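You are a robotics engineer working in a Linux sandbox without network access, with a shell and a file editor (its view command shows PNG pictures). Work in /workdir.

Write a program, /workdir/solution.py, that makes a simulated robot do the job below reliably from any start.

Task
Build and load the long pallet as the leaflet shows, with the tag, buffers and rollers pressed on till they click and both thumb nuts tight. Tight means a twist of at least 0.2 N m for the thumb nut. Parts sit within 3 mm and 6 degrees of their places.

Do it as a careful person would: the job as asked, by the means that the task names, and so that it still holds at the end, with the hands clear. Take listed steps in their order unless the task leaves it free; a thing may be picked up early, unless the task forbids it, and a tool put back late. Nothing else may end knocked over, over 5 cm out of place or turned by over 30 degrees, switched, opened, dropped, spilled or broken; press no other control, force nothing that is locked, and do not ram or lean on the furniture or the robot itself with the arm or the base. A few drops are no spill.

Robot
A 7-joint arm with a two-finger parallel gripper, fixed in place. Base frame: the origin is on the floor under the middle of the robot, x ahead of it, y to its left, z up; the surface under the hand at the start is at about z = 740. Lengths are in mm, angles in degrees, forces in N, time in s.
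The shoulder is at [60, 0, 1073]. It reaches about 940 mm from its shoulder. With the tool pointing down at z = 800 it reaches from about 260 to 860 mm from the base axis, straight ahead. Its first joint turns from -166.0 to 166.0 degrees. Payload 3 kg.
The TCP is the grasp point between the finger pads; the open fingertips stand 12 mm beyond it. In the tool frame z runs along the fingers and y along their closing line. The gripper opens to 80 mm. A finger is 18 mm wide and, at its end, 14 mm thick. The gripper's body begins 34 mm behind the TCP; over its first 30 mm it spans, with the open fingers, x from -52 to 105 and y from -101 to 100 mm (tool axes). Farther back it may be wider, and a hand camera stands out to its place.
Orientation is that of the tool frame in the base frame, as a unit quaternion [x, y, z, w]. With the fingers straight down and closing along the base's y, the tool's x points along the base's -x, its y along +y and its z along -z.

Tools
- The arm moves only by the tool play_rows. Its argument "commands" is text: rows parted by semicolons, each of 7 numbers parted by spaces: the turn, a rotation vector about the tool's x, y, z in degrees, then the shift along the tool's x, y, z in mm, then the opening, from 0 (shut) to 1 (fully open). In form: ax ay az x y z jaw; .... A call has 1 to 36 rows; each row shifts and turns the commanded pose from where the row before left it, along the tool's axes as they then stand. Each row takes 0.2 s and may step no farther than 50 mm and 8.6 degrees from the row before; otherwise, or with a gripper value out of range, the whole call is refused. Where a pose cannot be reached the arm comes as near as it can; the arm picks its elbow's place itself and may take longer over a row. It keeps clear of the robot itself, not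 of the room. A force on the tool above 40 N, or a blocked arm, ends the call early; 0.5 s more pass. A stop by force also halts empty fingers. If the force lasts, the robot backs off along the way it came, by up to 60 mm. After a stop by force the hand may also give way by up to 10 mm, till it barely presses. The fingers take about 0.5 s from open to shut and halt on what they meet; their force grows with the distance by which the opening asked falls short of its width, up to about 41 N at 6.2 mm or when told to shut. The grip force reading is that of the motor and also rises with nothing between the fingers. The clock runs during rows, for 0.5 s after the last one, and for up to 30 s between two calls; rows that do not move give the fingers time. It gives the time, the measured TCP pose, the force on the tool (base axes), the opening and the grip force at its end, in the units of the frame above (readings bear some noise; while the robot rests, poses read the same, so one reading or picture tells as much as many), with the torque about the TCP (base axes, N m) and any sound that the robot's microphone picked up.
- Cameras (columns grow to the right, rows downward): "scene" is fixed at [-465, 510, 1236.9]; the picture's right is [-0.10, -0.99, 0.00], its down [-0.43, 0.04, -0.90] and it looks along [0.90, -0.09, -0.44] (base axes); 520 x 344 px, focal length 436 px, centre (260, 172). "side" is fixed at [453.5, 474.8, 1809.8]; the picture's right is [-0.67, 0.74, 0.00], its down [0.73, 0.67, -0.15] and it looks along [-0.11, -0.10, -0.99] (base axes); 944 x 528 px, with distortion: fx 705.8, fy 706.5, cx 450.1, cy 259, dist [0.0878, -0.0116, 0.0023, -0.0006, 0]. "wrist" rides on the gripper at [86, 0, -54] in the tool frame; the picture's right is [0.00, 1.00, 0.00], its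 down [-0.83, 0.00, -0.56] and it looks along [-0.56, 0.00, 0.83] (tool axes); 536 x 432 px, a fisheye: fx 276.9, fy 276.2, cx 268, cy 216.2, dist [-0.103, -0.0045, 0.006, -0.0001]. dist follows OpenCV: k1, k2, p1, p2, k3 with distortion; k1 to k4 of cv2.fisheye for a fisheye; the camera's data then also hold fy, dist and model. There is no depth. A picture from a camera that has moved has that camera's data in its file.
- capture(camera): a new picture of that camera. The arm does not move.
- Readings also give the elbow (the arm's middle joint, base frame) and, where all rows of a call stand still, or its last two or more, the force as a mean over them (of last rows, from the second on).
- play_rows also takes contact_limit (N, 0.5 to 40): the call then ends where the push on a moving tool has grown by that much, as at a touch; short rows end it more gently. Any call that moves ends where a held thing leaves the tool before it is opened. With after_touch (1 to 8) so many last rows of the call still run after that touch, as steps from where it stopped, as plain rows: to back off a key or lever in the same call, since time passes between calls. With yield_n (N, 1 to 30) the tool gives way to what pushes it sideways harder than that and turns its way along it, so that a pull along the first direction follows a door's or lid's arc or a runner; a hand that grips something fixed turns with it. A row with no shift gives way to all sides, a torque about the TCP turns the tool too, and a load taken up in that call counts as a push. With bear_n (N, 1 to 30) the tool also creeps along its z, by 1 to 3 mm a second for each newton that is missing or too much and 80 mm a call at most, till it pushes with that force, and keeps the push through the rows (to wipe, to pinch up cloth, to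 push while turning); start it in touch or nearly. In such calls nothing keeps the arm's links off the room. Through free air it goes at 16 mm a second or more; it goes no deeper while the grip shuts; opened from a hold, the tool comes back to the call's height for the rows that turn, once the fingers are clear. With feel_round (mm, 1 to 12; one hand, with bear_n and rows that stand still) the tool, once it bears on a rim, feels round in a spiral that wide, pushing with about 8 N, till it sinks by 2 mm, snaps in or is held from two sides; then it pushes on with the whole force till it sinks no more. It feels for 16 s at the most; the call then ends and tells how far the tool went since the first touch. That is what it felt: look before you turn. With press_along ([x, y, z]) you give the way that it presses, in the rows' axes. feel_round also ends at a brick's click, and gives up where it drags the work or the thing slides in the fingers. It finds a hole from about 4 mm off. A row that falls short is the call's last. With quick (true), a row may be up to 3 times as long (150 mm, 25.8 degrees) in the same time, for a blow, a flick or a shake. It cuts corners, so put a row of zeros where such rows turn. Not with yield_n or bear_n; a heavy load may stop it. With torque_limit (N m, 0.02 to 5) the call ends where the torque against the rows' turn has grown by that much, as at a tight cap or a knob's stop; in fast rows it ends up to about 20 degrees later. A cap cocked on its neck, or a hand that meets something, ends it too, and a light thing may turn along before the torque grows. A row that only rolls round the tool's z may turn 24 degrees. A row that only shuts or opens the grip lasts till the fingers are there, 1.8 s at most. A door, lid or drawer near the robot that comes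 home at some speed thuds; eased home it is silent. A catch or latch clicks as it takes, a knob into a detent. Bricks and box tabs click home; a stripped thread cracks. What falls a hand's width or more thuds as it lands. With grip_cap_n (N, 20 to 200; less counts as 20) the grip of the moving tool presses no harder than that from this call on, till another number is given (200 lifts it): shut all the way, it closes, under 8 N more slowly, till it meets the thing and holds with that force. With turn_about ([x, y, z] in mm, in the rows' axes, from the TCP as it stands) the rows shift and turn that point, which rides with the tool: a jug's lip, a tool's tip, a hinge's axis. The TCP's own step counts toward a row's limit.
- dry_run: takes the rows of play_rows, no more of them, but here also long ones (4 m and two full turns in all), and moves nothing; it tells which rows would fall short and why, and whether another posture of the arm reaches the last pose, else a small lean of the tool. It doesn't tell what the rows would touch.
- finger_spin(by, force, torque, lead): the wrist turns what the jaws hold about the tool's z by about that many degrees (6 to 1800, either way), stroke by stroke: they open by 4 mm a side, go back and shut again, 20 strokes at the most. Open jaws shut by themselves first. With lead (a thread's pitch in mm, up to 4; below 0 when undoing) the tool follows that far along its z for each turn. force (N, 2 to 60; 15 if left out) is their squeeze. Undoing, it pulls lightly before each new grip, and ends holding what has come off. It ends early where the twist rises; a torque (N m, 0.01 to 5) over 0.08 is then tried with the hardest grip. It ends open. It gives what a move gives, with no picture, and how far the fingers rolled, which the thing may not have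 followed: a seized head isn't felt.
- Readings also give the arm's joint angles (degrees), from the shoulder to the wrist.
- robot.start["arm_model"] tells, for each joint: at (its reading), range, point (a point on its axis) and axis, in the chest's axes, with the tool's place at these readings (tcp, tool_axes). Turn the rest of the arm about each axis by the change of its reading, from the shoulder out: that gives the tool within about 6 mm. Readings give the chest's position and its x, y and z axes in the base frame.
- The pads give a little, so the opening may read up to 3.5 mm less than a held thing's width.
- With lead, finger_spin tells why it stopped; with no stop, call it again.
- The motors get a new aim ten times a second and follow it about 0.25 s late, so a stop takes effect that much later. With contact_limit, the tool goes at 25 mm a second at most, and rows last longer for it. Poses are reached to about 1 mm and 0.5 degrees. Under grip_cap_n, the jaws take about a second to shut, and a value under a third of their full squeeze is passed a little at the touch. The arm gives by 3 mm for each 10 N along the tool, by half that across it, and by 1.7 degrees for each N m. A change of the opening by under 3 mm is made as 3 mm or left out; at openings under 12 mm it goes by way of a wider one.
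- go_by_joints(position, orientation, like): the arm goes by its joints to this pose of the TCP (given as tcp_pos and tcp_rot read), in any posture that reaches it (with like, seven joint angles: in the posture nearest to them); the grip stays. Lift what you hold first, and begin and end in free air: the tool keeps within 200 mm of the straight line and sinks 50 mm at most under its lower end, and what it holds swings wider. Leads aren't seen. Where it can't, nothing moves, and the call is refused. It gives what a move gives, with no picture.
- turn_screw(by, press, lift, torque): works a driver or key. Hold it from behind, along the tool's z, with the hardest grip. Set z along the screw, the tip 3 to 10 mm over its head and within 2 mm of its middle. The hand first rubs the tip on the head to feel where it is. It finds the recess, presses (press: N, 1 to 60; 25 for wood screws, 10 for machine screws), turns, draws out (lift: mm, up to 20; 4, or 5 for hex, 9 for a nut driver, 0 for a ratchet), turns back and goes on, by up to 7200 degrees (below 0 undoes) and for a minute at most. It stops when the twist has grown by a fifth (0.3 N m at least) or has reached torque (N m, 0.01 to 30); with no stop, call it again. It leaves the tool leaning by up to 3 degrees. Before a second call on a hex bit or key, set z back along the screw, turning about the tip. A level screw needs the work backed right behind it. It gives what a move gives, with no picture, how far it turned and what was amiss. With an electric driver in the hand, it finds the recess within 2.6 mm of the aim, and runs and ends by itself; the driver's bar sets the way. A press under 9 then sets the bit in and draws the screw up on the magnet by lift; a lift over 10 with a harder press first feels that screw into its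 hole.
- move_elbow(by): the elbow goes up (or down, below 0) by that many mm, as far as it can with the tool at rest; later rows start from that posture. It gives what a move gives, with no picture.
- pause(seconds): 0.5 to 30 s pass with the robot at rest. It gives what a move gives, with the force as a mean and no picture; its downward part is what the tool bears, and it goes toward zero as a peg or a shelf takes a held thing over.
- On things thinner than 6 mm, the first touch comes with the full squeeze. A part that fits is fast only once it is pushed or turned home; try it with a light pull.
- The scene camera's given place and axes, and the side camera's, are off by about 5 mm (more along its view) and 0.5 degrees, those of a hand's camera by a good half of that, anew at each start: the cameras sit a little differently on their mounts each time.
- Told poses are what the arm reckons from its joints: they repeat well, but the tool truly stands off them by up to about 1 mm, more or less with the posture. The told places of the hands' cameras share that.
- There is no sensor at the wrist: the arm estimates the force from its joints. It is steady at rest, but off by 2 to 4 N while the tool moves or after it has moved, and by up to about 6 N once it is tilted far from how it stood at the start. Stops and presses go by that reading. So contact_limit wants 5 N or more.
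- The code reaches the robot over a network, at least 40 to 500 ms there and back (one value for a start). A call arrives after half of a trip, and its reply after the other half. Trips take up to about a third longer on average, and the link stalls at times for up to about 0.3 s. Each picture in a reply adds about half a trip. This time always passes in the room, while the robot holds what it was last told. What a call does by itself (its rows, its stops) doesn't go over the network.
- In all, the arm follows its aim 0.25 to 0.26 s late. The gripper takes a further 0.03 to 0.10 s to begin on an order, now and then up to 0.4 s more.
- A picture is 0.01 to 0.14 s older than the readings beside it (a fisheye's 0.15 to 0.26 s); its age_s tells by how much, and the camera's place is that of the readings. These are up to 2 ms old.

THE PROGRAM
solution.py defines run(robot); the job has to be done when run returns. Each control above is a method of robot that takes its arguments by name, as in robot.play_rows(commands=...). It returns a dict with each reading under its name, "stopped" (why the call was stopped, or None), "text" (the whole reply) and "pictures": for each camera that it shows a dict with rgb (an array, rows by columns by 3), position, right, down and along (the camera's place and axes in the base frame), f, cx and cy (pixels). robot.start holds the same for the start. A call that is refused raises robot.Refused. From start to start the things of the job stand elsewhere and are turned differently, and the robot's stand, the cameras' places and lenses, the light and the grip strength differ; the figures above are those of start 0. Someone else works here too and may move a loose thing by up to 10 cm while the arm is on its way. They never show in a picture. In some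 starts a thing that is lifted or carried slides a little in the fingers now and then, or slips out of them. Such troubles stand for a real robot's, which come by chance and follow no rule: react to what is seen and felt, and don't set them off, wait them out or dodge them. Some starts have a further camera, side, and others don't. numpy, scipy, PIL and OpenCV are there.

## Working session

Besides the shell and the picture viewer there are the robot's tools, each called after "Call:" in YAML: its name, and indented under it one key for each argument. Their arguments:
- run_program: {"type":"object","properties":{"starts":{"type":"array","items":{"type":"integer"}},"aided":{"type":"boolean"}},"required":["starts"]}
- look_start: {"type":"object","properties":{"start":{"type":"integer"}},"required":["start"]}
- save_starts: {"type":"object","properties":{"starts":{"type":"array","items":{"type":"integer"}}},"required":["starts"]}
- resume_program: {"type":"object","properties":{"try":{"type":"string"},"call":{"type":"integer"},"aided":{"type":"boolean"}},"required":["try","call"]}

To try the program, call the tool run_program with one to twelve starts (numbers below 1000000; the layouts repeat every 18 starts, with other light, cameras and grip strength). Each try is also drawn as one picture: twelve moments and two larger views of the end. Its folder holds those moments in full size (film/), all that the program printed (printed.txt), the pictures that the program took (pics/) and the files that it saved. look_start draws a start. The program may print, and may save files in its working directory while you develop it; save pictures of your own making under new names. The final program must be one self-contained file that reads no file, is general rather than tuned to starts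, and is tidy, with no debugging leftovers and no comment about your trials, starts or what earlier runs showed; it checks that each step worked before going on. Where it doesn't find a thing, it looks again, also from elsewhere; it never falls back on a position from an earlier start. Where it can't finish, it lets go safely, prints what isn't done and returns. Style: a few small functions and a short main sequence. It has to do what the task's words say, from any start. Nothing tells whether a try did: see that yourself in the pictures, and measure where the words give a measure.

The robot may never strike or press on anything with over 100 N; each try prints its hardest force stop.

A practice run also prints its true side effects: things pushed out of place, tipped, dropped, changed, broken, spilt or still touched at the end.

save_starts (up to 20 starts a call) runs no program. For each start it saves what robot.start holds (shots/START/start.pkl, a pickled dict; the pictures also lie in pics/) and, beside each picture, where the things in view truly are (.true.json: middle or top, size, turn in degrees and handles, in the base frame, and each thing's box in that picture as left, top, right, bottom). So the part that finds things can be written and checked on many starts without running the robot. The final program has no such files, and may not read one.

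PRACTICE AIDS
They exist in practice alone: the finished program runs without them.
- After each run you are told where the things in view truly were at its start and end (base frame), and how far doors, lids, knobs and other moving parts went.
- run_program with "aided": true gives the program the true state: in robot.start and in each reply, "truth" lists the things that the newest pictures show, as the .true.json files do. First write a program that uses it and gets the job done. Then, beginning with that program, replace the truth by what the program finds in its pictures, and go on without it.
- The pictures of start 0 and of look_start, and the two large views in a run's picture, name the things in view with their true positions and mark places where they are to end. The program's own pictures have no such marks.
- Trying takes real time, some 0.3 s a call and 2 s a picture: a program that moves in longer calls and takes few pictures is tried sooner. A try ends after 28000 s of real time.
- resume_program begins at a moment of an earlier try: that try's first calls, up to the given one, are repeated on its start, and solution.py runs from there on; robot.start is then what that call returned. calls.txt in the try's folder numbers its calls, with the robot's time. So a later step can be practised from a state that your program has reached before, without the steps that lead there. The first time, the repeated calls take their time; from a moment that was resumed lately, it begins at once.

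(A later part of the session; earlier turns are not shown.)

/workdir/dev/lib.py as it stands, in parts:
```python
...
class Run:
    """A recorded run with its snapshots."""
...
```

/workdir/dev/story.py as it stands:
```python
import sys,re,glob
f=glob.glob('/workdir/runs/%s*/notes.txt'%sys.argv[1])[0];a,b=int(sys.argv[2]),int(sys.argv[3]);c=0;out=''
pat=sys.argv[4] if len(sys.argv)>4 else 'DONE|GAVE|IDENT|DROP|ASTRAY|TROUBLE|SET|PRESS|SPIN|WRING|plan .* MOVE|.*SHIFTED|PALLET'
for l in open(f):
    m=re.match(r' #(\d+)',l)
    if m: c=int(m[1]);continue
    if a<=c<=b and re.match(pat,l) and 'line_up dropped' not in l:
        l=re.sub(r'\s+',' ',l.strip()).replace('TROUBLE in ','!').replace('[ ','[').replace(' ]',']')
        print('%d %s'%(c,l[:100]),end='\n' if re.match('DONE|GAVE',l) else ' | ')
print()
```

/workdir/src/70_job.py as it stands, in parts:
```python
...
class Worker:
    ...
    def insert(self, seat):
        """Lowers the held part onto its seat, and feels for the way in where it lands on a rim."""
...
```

```bash
cd /workdir && cat > dev/st.sh <<'E'
#!/bin/bash
cd /workdir; python3 dev/story.py $1 $2 $3 "${4:-DONE|GAVE|IDENT|DROP|ASTRAY|TROUBLE|PALLET|NOWAY|DRAG|SET}" | sed 's/!line_up//g; s/\.[0-9]\?\([] ]\)/\1/g; s/cost [0-9]* //g; s/wound -\?[0-9]* //g; s/approach there was no room to grip it/noroom/g; s/ at \[/ [/g; s/thumb //g; s/nest //g' | tr '\n' ' ' | sed 's/[0-9]* DONE /\n+/g' | tr '\n' ' '; echo
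E
chmod +x dev/st.sh; dev/st.sh 020_start97 0 2000 | cut -c1-5000; echo; dev/st.sh 020_start100 0 2000 | cut -c1-5000; grep -h -B1 -A1 "above\|too high\|40 N" runs/020_start{97,100}/notes.txt | cut -c1-200 | head -30
```

```text
39 DROP tag 16 of 20 | 74 IDENT tag [-65 -2 11] tilt 1 trust 0.64 |  +tag  +buffer 124 DROP buffer 3 of 9 | 160 IDENT buffer [193 -2 -8] tilt 0 trust 0.77 |  +buffer  +roller  +roller  +roller  +roller  +flag  +dowel 311 DROP dowel 5 of 15 | 346 IDENT dowel [152 -49 -12] tilt 89 trust 0.68 | 361 SET DOWN [239 -107 -12] |  +dowel  +block 409 DROP block 6 of 16 | 444 IDENT block [-185 39 5] tilt 165 trust 0.55 | 459 SET DOWN [-179 30 56] | 462 !approach it was not where it had been seen | 499 IDENT block [-148 40 4] tilt 163 trust 0.05 | 505 IDENT block [-145 -5 43] tilt 114 trust 0.09 | 511 IDENT block [-166 46 13] tilt 85 trust 0.11 | 517 IDENT block [-110 -8 11] tilt 95 trust 0.24 | 548 SET DOWN [-239 15 -8] |  +block 581 DROP nut 8 of 16 | 618 IDENT nut [201 39 -8] tilt 0 trust 0.76 |  +nut 648 DROP nut 15 of 18 | 683 IDENT nut [104 -27 8] tilt 179 trust 0.65 | 683 NOWAY nut [104 -27 8] | 685 NOWAY nut [104 -27 8] | 688 DRAG by [18 -31 0] | 688 !noroom | 723 IDENT nut [104 -27 8] tilt 179 trust 0.64 | 723 NOWAY nut [104 -27 8] | 725 NOWAY nut [104 -27 8] | 728 DRAG by [18 -31 0] | 728 !noroom | 763 IDENT nut [105 -27 8] tilt 179 trust 0.64 | 763 NOWAY nut [105 -27 8] | 765 NOWAY nut [106 -27 8] | 768 DRAG by [18 -31 0] | 768 !noroom | 803 IDENT nut [106 -27 8] tilt 179 trust 0.60 | 803 NOWAY nut [106 -27 8] | 805 NOWAY nut [106 -27 8] | 808 DRAG by [18 -31 0] | 808 !noroom | 843 IDENT nut [106 -27 8] tilt 179 trust 0.67 | 843 NOWAY nut [106 -27 8] | 845 NOWAY nut [106 -27 8] | 848 DRAG by [18 -31 0] | 848 !noroom | 883 IDENT nut [106 -27 8] tilt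 179 trust 0.60 | 883 NOWAY nut [106 -27 8] | 885 NOWAY nut [106 -27 8] | 888 DRAG by [18 -31 0] | 888 !noroom | 923 IDENT nut [106 -27 8] tilt 179 trust 0.64 | 923 NOWAY nut [106 -27 8] | 925 NOWAY nut [106 -27 8] | 928 DRAG by [18 -31 0] | 928 !noroom | 963 IDENT nut [106 -27 8] tilt 179 trust 0.61 | 963 NOWAY nut [106 -27 8] | 965 NOWAY nut [106 -26 8] | 968 DRAG by [18 -31 0] | 968 !noroom | 1003 IDENT nut [106 -27 8] tilt 179 trust 0.60 | 1003 NOWAY nut [106 -27 8] | 1005 NOWAY nut [106 -27 8] | 1008 DRAG by [18 -31 0] | 1008 !noroom | 1043 IDENT nut [106 -27 8] tilt 179 trust 0.61 | 1043 NOWAY nut [106 -27 8] | 1045 NOWAY nut [106 -27 8] | 1048 DRAG by [18 -31 0] | 1048 !noroom | 1083 IDENT nut [106 -27 8] tilt 179 trust 0.64 | 1083 NOWAY nut [106 -27 8] | 1085 NOWAY nut [106 -27 8] | 1088 DRAG by [18 -31 0] | 1088 !noroom | 1123 IDENT nut [106 -27 8] tilt 179 trust 0.59 | 1123 NOWAY nut [106 -27 8] | 1125 NOWAY nut [106 -27 8] | 1128 DRAG by [18 -31 0] | 1128 !noroom | 1163 IDENT nut [106 -27 8] tilt 179 trust 0.62 | 1163 NOWAY nut [106 -27 8] | 1165 NOWAY nut [106 -27 8] | 1168 DRAG by [18 -31 0] | 1168 !noroom | 1205 IDENT nut [106 -27 8] tilt 179 trust 0.59 | 1205 NOWAY nut [106 -27 8] | 1207 NOWAY nut [106 -27 8] | 1210 DRAG by [18 -31 0] | 1210 !noroom | 1245 IDENT nut [105 -26 8] tilt 179 trust 0.65 | 1245 NOWAY nut [105 -26 8] | 1247 NOWAY nut [106 -26 8] | 1250 DRAG by [18 -31 0] | 1250 !noroom | 1285 IDENT nut [106 -27 8] tilt 179 trust 0.57 | 1285 NOWAY nut [106 -27 8] | 1287 NOWAY nut [106 -27 9] | 1290 DRAG by [18 -31 0] | 1290 !noroom | 1325 IDENT nut [105 -26 8] tilt 179 trust 0.63 | 1325 NOWAY nut [105 -26 8] | 1327 NOWAY nut [105 -26 8] | 1330 DRAG by [18 -31 0] | 1330 !noroom |  

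 +tag  +buffer  +buffer  +roller  +roller  +roller 191 DROP roller 9 of 12 | 226 IDENT roller [151 -34 -10] tilt 0 trust 0.76 |  +roller 257 DROP flag 16 of 18 | 292 IDENT flag [-101 -12 5] tilt 21 trust 0.35 | 298 IDENT flag [199 -100 -12] tilt 19 trust 0.01 | 304 IDENT flag [-103 44 23] tilt 21 trust 0.34 | 310 IDENT flag [-39 -59 19] tilt 0 trust 0.67 |  +flag  +dowel 363 DROP dowel 5 of 17 | 398 IDENT dowel [206 -86 -13] tilt 29 trust 0.14 | 404 IDENT dowel [-114 -10 -2] tilt 79 trust 0.50 | 410 IDENT dowel [92 -166 -20] tilt 89 trust 0.11 | 416 IDENT dowel [-105 39 -6] tilt 69 trust 0.50 | 416 NOWAY dowel [-105 39 -6] | 418 !approach it was not where it had been seen | 453 IDENT dowel [195 -27 -13] tilt 89 trust 0.59 | 468 SET DOWN [220 -120 -12] | 474 NOWAY dowel [219 -120 -15] | 477 DRAG by [36 0 0] | 477 !noroom | 512 IDENT dowel [224 -120 -13] tilt 89 trust 0.55 | 529 SET DOWN [220 -120 -13] | 532 NOWAY dowel [219 -119 -17] | 535 DRAG by [-31 -18 0] | 535 !noroom | 570 IDENT dowel [217 -126 -13] tilt 89 trust 0.53 | 576 IDENT dowel [205 -83 -18] tilt 52 trust 0.16 | 582 IDENT dowel [-111 -6 -1] tilt 51 trust 0.31 | 588 IDENT dowel [72 -165 -18] tilt 89 trust 0.06 | 603 SET DOWN [220 -119 -13] |  +dowel  +block 663 SET DOWN [-240 -45 -7] | 671 DROP block 8 of 16 | 706 IDENT block [-109 -47 32] tilt 136 trust 0.27 | 712 IDENT block [-63 -45 6] tilt 85 trust 0.19 | 720 IDENT block [-158 -32 10] tilt 171 trust 0.27 | 726 IDENT block [117 0 31] tilt 93 trust 0.18 | 743 !approach it was not found | 778 IDENT block [-150 -74 1] tilt 90 trust 0.65 | 778 NOWAY block [-150 -74 1] | 780 NOWAY block [-149 -74 1] | 783 DRAG by [0 36 0] | 783 !noroom | 818 IDENT block [-151 -73 1] tilt 90 trust 0.55 | 824 IDENT block [-172 -54 2] tilt 90 trust 0.36 | 830 IDENT block [-115 -78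 20] tilt 146 trust 0.30 | 836 IDENT block [38 -9 11] tilt 165 trust 0.19 | 836 NOWAY block [-151 -73 1] | 838 NOWAY block [-151 -73 1] | 841 DRAG by [-0 -36 0] | 841 !noroom | 878 IDENT block [-133 -92 2] tilt 90 trust 0.60 | 878 NOWAY block [-133 -92 2] | 880 NOWAY block [-133 -92 2] | 883 DRAG by [0 36 0] | 883 !noroom | 918 IDENT block [-136 -88 1] tilt 90 trust 0.59 | 918 NOWAY block [-136 -88 1] | 920 NOWAY block [-136 -89 1] | 923 DRAG by [0 36 0] | 923 !noroom | 958 IDENT block [-137 -88 2] tilt 90 trust 0.65 | 958 NOWAY block [-137 -88 2] | 960 NOWAY block [-137 -88 2] | 963 DRAG by [-0 -36 0] | 963 !noroom | 1002 IDENT block [-119 -105 1] tilt 90 trust 0.63 | 1002 NOWAY block [-119 -105 1] | 1004 NOWAY block [-118 -106 1] | 1007 DRAG by [-0 -36 0] | 1007 !noroom | 1044 IDENT block [-101 -123 2] tilt 90 trust 0.58 | 1044 NOWAY block [-101 -123 2] | 1046 NOWAY block [-101 -123 2] | 1049 DRAG by [18 -31 0] | 1049 !noroom | 1086 IDENT block [-83 -130 2] tilt 90 trust 0.62 | 1086 NOWAY block [-83 -130 2] | 1088 NOWAY block [-83 -130 2] | 1091 DRAG by [18 -31 0] | 1091 !noroom | 1128 IDENT block [-61 -136 2] tilt 90 trust 0.60 | 1128 NOWAY block [-61 -136 2] | 1130 NOWAY block [-62 -137 2] | 1133 DRAG by [18 -31 0] | 1133 !noroom | 1170 IDENT block [-48 -141 1] tilt 90 trust 0.63 | 1170 NOWAY block [-48 -141 1] | 1172 NOWAY block [-48 -141 1] | 1175 DRAG by [31 -18 0] | 1175 !noroom | 1212 IDENT block [-21 -128 -13] tilt 178 trust 0.59 | 1224 !set_down the part slipped out of the fingers | 1259 IDENT block [-23 -128 -8] tilt 0 trust 0.61 |  +block  +nut  +nut 1332 DROP blue strip 13 of 16 | 1367 IDENT blue strip [0 28 20] tilt 0 trust 0.65 |  +blue strip  +orange strip  
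I buffer push7 [ 0.2 -0.  12.1]
 #177 play 3 bear_n=22 feel_round=2 press_along=[ 0. -0.  1.] t 358.0 [349.9, 451.7, 796.7] F [0.6, 1.9, -0.5] w 15.1 row 3: passed its limit at 40 N {'went': [-3.0, 2.9, 0.0]}
I buffer FEEL2 [ 0.3  4.  12.2]
--
 #476 play 11 contact_limit=6 t 871.1 [463.2, 364.0, 768.1] F [-4.5, -2.1, 2.9] w 0.0 row 8: changed by as much as was asked 
 #477 play 15 bear_n=6 press_along=[0. 0. 1.] t 873.7 [479.7, 364.5, 768.2] F [-1.2, -1.6, 1.2] w 0.0 row 10: passed its limit at 40 N 
DRAG by [36.  0.  0.]
--
 #782 play 11 contact_limit=6 t 1539.1 [251.0, 660.7, 798.2] F [-1.4, -2.2, 1.9] w 0.0 row 9: changed by as much as was asked 
 #783 play 15 bear_n=6 press_along=[0. 0. 1.] t 1540.8 [250.9, 662.1, 798.2] F [0.4, -0.6, 0.8] w 0.0 row 6: passed its limit at 40 N 
DRAG by [ 0. 36.  0.]
--
 #882 play 11 contact_limit=6 t 1796.8 [250.1, 633.2, 798.5] F [-1.8, -1.9, 2.5] w 0.0 row 9: changed by as much as was asked 
 #883 play 15 bear_n=6 press_along=[-0. -0.  1.] t 1799.4 [250.3, 649.9, 798.4] F [-3.2, -4.2, 0.3] w 0.0 row 10: passed its limit at 40 N 
DRAG by [ 0. 36.  0.]
--
 #922 play 11 contact_limit=6 t 1878.6 [251.5, 640.2, 798.2] F [1.0, -0.5, 0.6] w 0.0 row 9: changed by as much as was asked 
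 #923 play 15 bear_n=6 press_along=[-0. -0.  1.] t 1880.3 [251.7, 641.9, 798.3] F [-0.2, -0.5, 0.7] w 0.0 row 6: passed its limit at 40 N 
DRAG by [ 0. 36.  0.]
```

```bash
cd /workdir && python3 - <<'E'
import sys; sys.path.insert(0,'/workdir/dev')
from lib import *
R=Run('020_start94');last=None
for c,(n,kw,r) in enumerate(R.log[:545]):
    T=r.get('truth')
    if not T: continue
    s=[(tuple(t['centre']),t['tilt']) for t in T if 'nut' in t['name'] and norm(np.array(t['centre'][:2])-(511,248))<160]
    if s and s!=last: print(c,n,r.get('t'),s);last=s
    if s: seen=c
print('last seen',seen)
E
dev/st.sh 020_start94 0 540 'DONE|DROP|TROUBLE|IDENT'; sed -n '/#531 /,/#537 /p' runs/020_start94/notes.txt | cut -c1-200
```

```text
0 start 0.0 [((511.0, 248.0, 753.0), 90)]
382 play_rows 639.5 [((446.0, 242.0, 752.0), 94)]
383 capture None [((443.0, 237.0, 750.0), 95)]
last seen 383
42 DROP tag 17 of 20 | 77 IDENT tag [-43 -1 10] tilt 90 trust 0.62 |  +tag  +buffer  +buffer 169 DROP roller 14 of 17 | 204 IDENT roller [-119 34 10] tilt 89 trust 0.74 |  +roller  +roller  +roller  +roller 328 DROP flag 9 of 18 | 365 IDENT flag [131 -93 1] tilt 0 trust 0.50 | 371 IDENT flag [-104 -11 14] tilt 13 trust 0.28 | 377 IDENT flag [-111 49 -2] tilt 169 trust 0.31 | 383 IDENT flag [267 -150 -12] tilt 87 trust 0.02 |  +flag  +dowel  +dowel  +block  +block  +nut 536 !approach it was not where it had been seen |  
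 #531 capture
 #532 play 6  t 891.3 [466.8, 577.9, 836.3] F [0.5, -0.4, 3.2] w 79.6  
 #533 capture
sits thumb nut
DONE thumb nut
 #534 dry_ 10  t None None F None w None  {'every row is in reach': ''}
plan thumb nut MOVE cost 3.3 lean 29 wound -26 open 40 at [ 326.6 -184.2  -12.2] tilt 89
 #535 play 11  t 895.5 [504.5, 240.9, 794.0] F [-0.7, -0.7, 1.4] w 39.5  
 #536 capture
examined None
TROUBLE in approach it was not where it had been seen
 #537 play 4  t 902.0 [504.5, 240.6, 828.6] F [-0.6, -0.2, 0.2] w 39.5  
```

```bash
cd /workdir; wc -l src/*.py; ls
```

```text
  175 src/10_geometry.py
  142 src/20_shapes.py
  111 src/30_pictures.py
  169 src/40_arm.py
   89 src/50_find.py
  382 src/55_bench.py
  111 src/57_lost.py
  213 src/60_plan.py
  284 src/70_job.py
   88 src/80_main.py
 1764 total
__pycache__
build.sh
dev
pics
runs
shots
solution.py
src
start0
tmp
```

```bash
cd /workdir; cat src/10_geometry.py src/20_shapes.py src/30_pictures.py
```

```text
"""Builds and loads the long pallet, guided by edge models fitted to wrist pictures.

Lengths are in mm and angles in degrees. Poses are 4x4 matrices, in the base frame unless said.
"""
from contextlib import suppress
from dataclasses import dataclass, replace
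from functools import lru_cache
from itertools import product

import cv2
import numpy as np
from numpy.linalg import inv, norm
from scipy.spatial.transform import Rotation

UP = np.array([0.0, 0.0, 1.0])
random = np.random.default_rng(0)


class Trouble(Exception):
    """A step did not work."""


# ---------------------------------------------------------------- geometry

def frame(pos=(0, 0, 0), turn=(0, 0, 0)):
    """The pose with this position and rotation vector."""
    T = np.eye(4)
    T[:3, :3] = cv2.Rodrigues(np.radians(np.asarray(turn, float)))[0]
    T[:3, 3] = pos
    return T


def spin(angle):
    return frame(turn=(0, 0, angle))


def at(T, points):
    return np.asarray(points, float) @ T[:3, :3].T + T[:3, 3]


def shifted(T, by):
    return frame(by) @ T


def turn_of(T):
    return Rotation.from_matrix(T[:3, :3]).as_rotvec(degrees=True)


def bearing(v):
    return np.degrees(np.arctan2(v[..., 1], v[..., 0]))


def angle_between(a, b):
    return np.degrees(np.arctan2(norm(np.cross(a, b)), np.dot(a, b)))


def first(pair):
    return pair[0]


def second(pair):
    return pair[1]


def rect(w, h, x=0.0, y=0.0):
    return np.array([(-1, -1), (1, -1), (1, 1), (-1, 1)]) * (w / 2, h / 2) + (x, y)


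def disc(d, x=0.0, y=0.0, n=24):
    a = np.arange(n) * 2 * np.pi / n
    return np.stack([np.cos(a), np.sin(a)], 1) * d / 2 + (x, y)


def grid(*axes):
    return np.stack(np.meshgrid(*axes, indexing="ij"), -1)


class Shape:
    """Convex prisms and marks on their faces, with their edges sampled into points."""

    def __init__(self, step=2.0):
        self.step = step
        self.solids = []
        self.edges = np.zeros((0, 13))  # point, direction, normals of both faces, sharpness

    def _edge(self, a, b, one, two, sharp, T):
        count = max(1, int(norm(b - a) / self.step))
        points = at(T, a + np.outer((np.arange(count) + 0.5) / count, b - a))
        axes = np.array([(b - a) / norm(b - a), one, two]) @ T[:3, :3].T
        rows = np.c_[points, np.tile(np.r_[axes.ravel(), sharp], (count, 1))]
        self.edges = np.vstack([self.edges, rows])

    def mark(self, outline, z, facing=1):
        for a, b in zip(outline, np.roll(outline, -1, 0)):
            self._edge(np.r_[a, z], np.r_[b, z], facing * UP, facing * UP, True, np.eye(4))
        return self

    def bore(self, d, height, x=0.0, y=0.0):
        return self.mark(disc(d, x, y, 16), height).mark(disc(d, x, y, 16), 0, -1)

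    def solid(self, rings, T=np.eye(4), foot=True, sides=True):
        """Adds the convex solid through the rings, (outline, z) from the lowest up."""
        p = np.array([np.c_[outline, np.full(len(outline), z)] for outline, z in rings])
        along = np.roll(p, -1, 1) - p
        faces = np.cross(along[:-1], p[1:] - p[:-1])
        faces /= norm(faces, axis=2)[..., None]
        for k, i in np.ndindex(p.shape[:2]):
            last = k == len(faces)
            below, above = faces[k - 1, i] if k else -UP, UP if last else faces[k, i]
            if k or foot:
                self._edge(p[k, i], p[k, i] + along[k, i], below, above, last or not k, T)
            if sides and not last:
                self._edge(p[k, i], p[k + 1, i], above, faces[k, i - 1], above @ faces[k, i - 1] < 0.7, T)
        normals = np.vstack([*faces, UP, -UP]) @ T[:3, :3].T
        offsets = np.r_[(faces * p[:-1]).sum(2).ravel(), p[-1, 0, 2], -p[0, 0, 2]] + normals @ T[:3, 3]
        self.solids.append((normals, offsets, at(T, p.reshape(-1, 3))))
        return self

    def prism(self, outline, low, high, T=np.eye(4), **edges):
        return self.solid([(outline, low), (outline, high)], T, **edges)

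    def lathe(self, *profile, n=24):
        """Adds a round solid given as (diameter, z)."""
        return self.solid([(disc(d, n=n), z) for d, z in profile])

    def corners(self):
        return np.vstack([corners for _, _, corners in self.solids])

    def size(self):
        return np.ptp(self.corners(), axis=0)

    def middle(self):
        return self.corners().min(0) + self.size() / 2

    def flip(self):
        """The turn that stands it on its head in the same place."""
        return frame(self.middle(), (0, 180, 0)) @ frame(-self.middle())

    def apart(self, A, B):
        """The farthest that a corner lies apart at the two poses."""
        return norm(at(A, self.corners()) - at(B, self.corners()), axis=1).max()

    def skin(self, step):
        """Points all over the surface."""
        points = [self.edges[:, :3], self.corners()]
        for normals, offsets, corners in self.solids:
            box = grid(*(np.linspace(a, b, int((b - a) / step) + 2) for a, b in zip(corners.min(0), corners.max(0))))
            depth = (offsets - box @ normals.T).min(-1)
            points.append(box[(-0.01 < depth) & (depth < step / 2)])
        points = np.vstack(points)
        return points[np.unique(np.rint(points / (step / 2)), axis=0, return_index=True)[1]]

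    def plus(self, other):
        both = Shape(self.step)
        both.solids, both.edges = self.solids + other.solids, np.vstack([self.edges, other.edges])
        return both

    def contains(self, points):
        return np.any([(points @ normals.T < offsets).all(1) for normals, offsets, _ in self.solids], axis=0)

    def hides(self, points, eye):
        hidden = np.zeros(len(points), bool)
        for normals, offsets, _ in self.solids:
            rate = (eye - points) @ normals.T
            t = (offsets - 0.15 - points @ normals.T) / np.where(np.abs(rate) < 1e-9, 1e-9, rate)
            hidden |= np.where(rate < -1e-9, t, 0).max(1) < np.where(rate >= -1e-9, t, 1).min(1)
        return hidden

    def seen_edges(self, eye):
        e = self.edges
        sight = eye - e[:, :3]
        one, two = (sight * e[:, 6:9]).sum(1) > 0, (sight * e[:, 9:12]).sum(1) > 0
        e = e[np.where(e[:, 12] > 0, one | two, one != two), :6]
        return e if len(self.solids) == 1 else e[~self.hides(e[:, :3], eye)]



# ---------------------------------------------------------------- the kit

PLATE_SIZE = (260, 132)
BOARD_SIZE, BOARD_MIDDLE = (700, 270), (0, -35)  # the kit board under the pallet, in the pallet's frame
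BOARD_TOP, TABLE_TOP = -17.2, -25.2
BOARD_TINT, TABLE_TINT = (0, 0, -0.1), (-0.24, 0.23, -0.4)
LEAFLET_SIZE, LEAFLET_LEAN = (420, 297), 25
NEST_FLOOR = 12.0  # of a block, on which the strips lie and the nuts bear
THREAD_PITCH = 1.25
NUT_TWIST, NUT_PROOF = 0.3, 0.22  # N m: with which a nut is run down, and which it then has to bear
FINGERTIP = 11.7


def pallet_shape():
    """The plate, with the origin in the middle of its top and y toward its back."""
    s = Shape(3).prism(rect(*PLATE_SIZE), -12, 0, foot=False, sides=False)
    s.mark(disc(21, -94), 0).mark(rect(30, 12, 40, -58), 0).prism(rect(25.2, 11.2, -40, -60), 0, 9)
    for j in (-1, 1):
        s.mark(disc(8.5, -62, 29 * j, 16), 0).prism(disc(7.8, 62, 29 * j, 16), 0, 24.3, foot=False)
        for i in (-1, 1):
            s.prism(disc(6.6, 114 * i, 50 * j, 16), 0, 18, foot=False)
            s.prism(disc(13.7, 114 * i, 50 * j, 16), 0, 1.8, foot=False, sides=False)
            s.prism(disc(3.8, 122 * i, 10 * j, 12), 0, 13, foot=False)
    return s


def tag_shape():
    return Shape(1.5).lathe((20, 0), (20, 20), (18.6, 20.7)).mark(disc(13), 20.7).mark(disc(11), 20.7)


def buffer_shape():
    return Shape().prism(rect(16, 36), 0, 18).bore(5.5, 18, 0, 10).bore(5.5, 18, 0, -10)


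def roller_shape():
    return Shape(1.5).lathe((22, 0), (22, 14)).bore(8, 14)


def flag_shape():
    arc = [(9.5 * np.cos(a), 30 + 9.5 * np.sin(a)) for a in np.linspace(0, np.pi, 13)]
    return Shape(1.5).prism(np.array([(-9.5, 0), (9.5, 0), *arc]), -2.5, 2.5, frame(turn=(90, 0, 0)))


def dowel_shape():
    return Shape(1.5).lathe((6.2, 0), (8, 0.9), (8, 33.1), (6.2, 34), n=16)


def block_shape():
    s = Shape(3).prism(rect(150, 38), 0, NEST_FLOOR).bore(8.6, NEST_FLOOR, 62).bore(8.6, NEST_FLOOR, -62)
    for i in (-1, 1):
        s.prism(rect(95, 2.8, 0, 17.1 * i), NEST_FLOOR, 16, foot=False, sides=False)
        s.prism(rect(2.8, 31.4, 46.1 * i), NEST_FLOOR, 16, sides=False)
    return s


def nut_shape():
    return Shape(1.5).lathe((16, 0), (16, 6)).lathe((26, 6), (26, 16)).bore(8.4, 16)


def strip_shape():
    s = Shape().prism(rect(88, 30), 0, 16)
    for terminal in np.arange(12) - 5.5:
        s.mark(rect(4.6, 7, 7.2 * terminal), 15.5)
    return s


def finger_shape(width, grow=0.0):
    """Both fingers in the tool frame, at this opening."""
    s = Shape(4)
    for side in (frame(turn=(0, -90, 0)), spin(180) @ frame(turn=(0, -90, 0))):
        tip = np.array([(-7.0, 0), (FINGERTIP, 0), (FINGERTIP, 14.3), (-7, 14.3)])
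        shank = np.array([(-36.0, 12), (-23, 12), (-7, 5), (-7, 14.3), (-23, 26), (-36, 26)])
        for outline in (tip, shank):
            s.prism(outline + (0, width / 2), -9 - grow, 9 + grow, side)
    return s


def hand_shape():
    """The gripper's body, its camera and the flange, in the tool frame."""
    s = Shape(6).prism(rect(41, 202), -100, -34).prism(disc(88), -260, -100).prism(disc(56, -43, -43), -138, -103)
    camera = np.array([(30.0, -94), (86, -86), (105, -64), (95, -46), (30, -84)])
    s.prism(rect(22, 34, -41), -82, -40).prism(camera, -17, 17, frame(turn=(90, 0, 0)))
    return s.prism(disc(125), -270, -160)


@dataclass(eq=False)
class Kind:
    """A kind of part. Its frame has the origin in the middle of its foot, and z up as it is fitted."""
    name: str
    shape: Shape
    tint: tuple  # redness, blueness and brightness against the board's colour
    seats: list  # its places on the pallet
    mouth: float  # the height of its foot over the pallet at which it begins to go on or in
    tip: float  # how far the fingertips keep above its foot
    rests: tuple = ()  # turns that lay it on its other sides
    is_round: bool = False
    even: bool = False  # its outline is the same either way up
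    pattern: bool = False  # its top has a pattern and its foot has none
    flips: bool = False  # it may be fitted either way up
    clicks: bool = False
    force: float = 8.0  # with which it is pushed on while it is held
    stand: Shape = None  # the holder that it comes in
    waist: float = 0.0  # the height from which on it has its full width

    def is_long(self):
        return self.shape.size()[0] > 50

    def most_lean(self):
        """How far the hand may lean while it fits the part. One that can't be stood up on the board needs more."""
        return 70 if self.stand else 25

    def allowance(self):
        """How far above its seat it may stop under a light push, and yet be on its way in."""
        return 3 if self.clicks else 1.5

    def turns(self):
        """The turns that leave it looking the same."""
        spins = [spin(a) for a in range(0, 360, 15 if self.is_round else 180)]
        return spins + [self.shape.flip() @ S for S in spins if self.flips]


PALLET, HAND = pallet_shape(), hand_shape().skin(14)
BOARD = Shape(1000).prism(rect(*BOARD_SIZE, *BOARD_MIDDLE), TABLE_TOP, BOARD_TOP)
SIDE, END, OVER = (0, 90, 0), (90, 0, 0), (0, 180, 0)
TAG = Kind("tag", tag_shape(), (0.11, -0.64, -0.25), [(-94, 0, -8)], 0, 10, (SIDE,),
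           is_round=True, even=True, pattern=True, clicks=True)
BUFFER = Kind("buffer", buffer_shape(), (0.72, 0.1, -0.85), [(-122, 0, 0), (122, 0, 0)], 13, 5.5, (SIDE, END),
              even=True, clicks=True, force=22)
ROLLER = Kind("roller", roller_shape(), (-0.03, 0.06, 0.1), [(x, y, 2) for y in (50, -50) for x in (-114, 114)], 18, 3,
              (SIDE,), is_round=True, even=True, clicks=True, force=22)
FLAG = Kind("flag", flag_shape(), (-0.08, 0.2, -0.7), [(-40, -60, 0)], 9, 14, (END, SIDE),
            stand=Shape().prism(rect(26, 12), 0, 9))
DOWEL = Kind("dowel", dowel_shape(), (-0.04, 0.12, -0.45), [(-62, 29, -10), (-62, -29, -10)], 0, 18, (SIDE,),
             is_round=True, even=True, flips=True, stand=Shape().lathe((18, 0), (18, 15)))
BLOCK = Kind("nest block", block_shape(), (-0.08, 0.22, -0.9), [(0, 29, 0), (0, -29, 0)], 24.3, 2.5)
NUT = Kind("thumb nut", nut_shape(), (0.13, -0.38, -0.4), [(62, 29, 20.5), (62, -29, 20.5)], 24.3, 7.5,
           (SIDE, OVER, (0, 50, 0)), is_round=True, waist=6)
BLUE = Kind("blue strip", strip_shape(), (-0.33, 0.45, -0.7), [(0, 29, NEST_FLOOR)], 16, 7.5, even=True, pattern=True)
ORANGE = replace(BLUE, name="orange strip", tint=(0.38, -0.19, -0.55), seats=[(0, -29, NEST_FLOOR)])
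STEPS = (TAG, BUFFER, ROLLER, FLAG, DOWEL, BLOCK, NUT, BLUE, ORANGE)

# ---------------------------------------------------------------- pictures

class View:
    """A wrist picture. `told` is the camera's pose as told, `eye` as calibrated."""

    def __init__(self, picture, correction=np.eye(4), covers=()):
        self.rgb = cv2.GaussianBlur(picture["rgb"].astype(np.float32), (0, 0), 0.6)
        self.focal = np.array([picture["f"], picture.get("fy", picture["f"])])
        self.centre = np.array([picture["cx"], picture["cy"]])
        self.lens = np.r_[np.asarray(picture["dist"], float)[::-1], 1]
        u, _, vt = np.linalg.svd(np.array([picture["right"], picture["down"], picture["along"]], float).T)
        self.told = frame(picture["position"])
        self.told[:3, :3] = u @ vt
        self.eye = self.told @ correction
        self.covers = list(covers)  # (shape, pose) of what is known to stand in the way

    def pixels(self, q):
        """Where points given in the camera's frame show."""
        r = np.hypot(q[..., 0], q[..., 1]) + 1e-9
        t = np.arctan2(r, q[..., 2])
        return q[..., :2] * (t * np.polyval(self.lens, t * t) / r)[..., None] * self.focal + self.centre

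    def colours(self, px):
        px = px.astype(np.float32)
        return cv2.remap(self.rgb, px[..., 0], px[..., 1], cv2.INTER_LINEAR, borderMode=cv2.BORDER_REPLICATE)

    def shows(self, q, covers=()):
        """Which points (camera frame) lie within the lens's circle, above the hand and behind no cover."""
        px = self.pixels(q)
        x, y = np.moveaxis(px - self.centre, -1, 0)
        shown = (np.hypot(x, y) < 258) & (px[..., 1] > 6) & (y < 180 - x * x / 620) & (q[..., 2] > 0)
        for shape, pose in [*self.covers, *covers]:
            T = inv(pose) @ self.eye
            shown[shown] = ~shape.hides(at(T, q[shown]), T[:3, 3])
        return shown

    def onto(self, points):
        """The colours seen at a sheet of points, and which of them are in view."""
        q = at(inv(self.eye), points)
        return self.colours(self.pixels(q)), self.shows(q)


def match_edges(view, shape, T, reach, covers):
    """For the shape's edges at T (camera frame): points, the pixels found for them, normals, strengths."""
    e = shape.seen_edges(inv(T)[:3, 3])
    e = e[view.shows(at(T, e[:, :3]), covers)]
    if not len(e):
        return np.zeros((0, 3)), np.zeros((0, 2)), np.zeros((0, 2)), np.zeros(0)
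    px = view.pixels(at(T, e[:, :3]))
    along = view.pixels(at(T, e[:, :3] + 0.1 * e[:, 3:])) - px
    along /= norm(along, axis=1)[:, None] + 1e-12
    normal = along[:, ::-1] * (-1, 1)
    s = np.arange(-np.ceil(2 * reach) - 2, np.ceil(2 * reach) + 3) / 2
    line = px[:, None] + s[:, None] * normal[:, None]
    colour = sum(view.colours(line + k * along[:, None]) for k in (-1, 0, 1)) / 3
    slope = norm(colour[:, 2:] - colour[:, :-2], axis=2) / (colour.mean((1, 2))[:, None] + 60)
    middle = slope[:, 1:-1]
    peak = np.where((middle >= slope[:, :-2]) & (middle > slope[:, 2:]), middle, 0)
    k = (np.sqrt(peak) * np.exp(-0.7 * (s[2:-2] / reach) ** 2)).argmax(1)
    i = np.arange(len(k))
    a, b, c = slope[i, k], slope[i, k + 1], slope[i, k + 2]
    found = s[k + 2] + 0.25 * np.clip((c - a) / (2 * b - a - c + 1e-9), -1, 1)
    return e[:, :3], px + found[:, None] * normal, normal, np.clip((peak[i, k] - 0.012) / 0.05, 0, 1)


def adjust(views, shape, poses, spread, reaches, covers=(), start=0.0):
    """Finds the x for which the shape at poses(x), one for each camera, lies on the pictures' edges.

    Returns x and the share of the shape's edges that the pictures bear out.
    """
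    spread = np.asarray(spread, float)
    x = start + np.zeros(len(spread))
    for reach in reaches:
        matches = [match_edges(v, shape, T, reach, covers) for v, T in zip(views, poses(x))]
        strength = np.concatenate([m[3] for m in matches])
        if len(strength) < 12:
            return x, 0.0

        def misses(y):
            return np.concatenate([((v.pixels(at(T, points)) - px) * normal).sum(1)
                                   for v, T, (points, px, normal, _) in zip(views, poses(y), matches)])

        miss = misses(x)
        J = np.stack([(misses(x + 1e-3 * unit) - miss) / 1e-3 for unit in np.eye(len(x))], 1)
        weight = strength
        for _ in range(6):
            step = -np.linalg.solve(J.T @ (J * weight[:, None]) + np.diag(spread ** -2),
                                    J.T @ (weight * miss) + x / spread ** 2)
            left = miss + J @ step
            weight = strength / (1 + (left / (0.4 * reach)) ** 2) ** 2
        x = x + step
    return x, float(np.mean(strength * np.exp(-(left / 0.8) ** 2)))


def fit(views, shape, pose, spread, reaches=(5, 3, 2, 1.5), covers=(), axes=np.eye(4), hops=0):
    """Refines a pose, and does so again after each of some random hops from the best so far.

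    The spread tells how far it may shift along, and turn about, the given axes.
    """
    pivot = axes.copy()
    pivot[:3, 3] = at(pose, shape.middle())
    local = inv(pivot) @ pose
    to_camera = [inv(v.eye) @ pivot for v in views]
    x, quality = np.zeros(6), 0.0
    for size in (0, *random.choice([0.25, 0.7], hops)):
        found = adjust(views, shape, lambda y: [T @ frame(y[:3], y[3:]) @ local for T in to_camera],
                       spread, reaches, covers, x + size * random.normal(0, spread))
        x, quality = max((x, quality), found, key=second)
    return pivot @ frame(x[:3], x[3:]) @ local, quality
```

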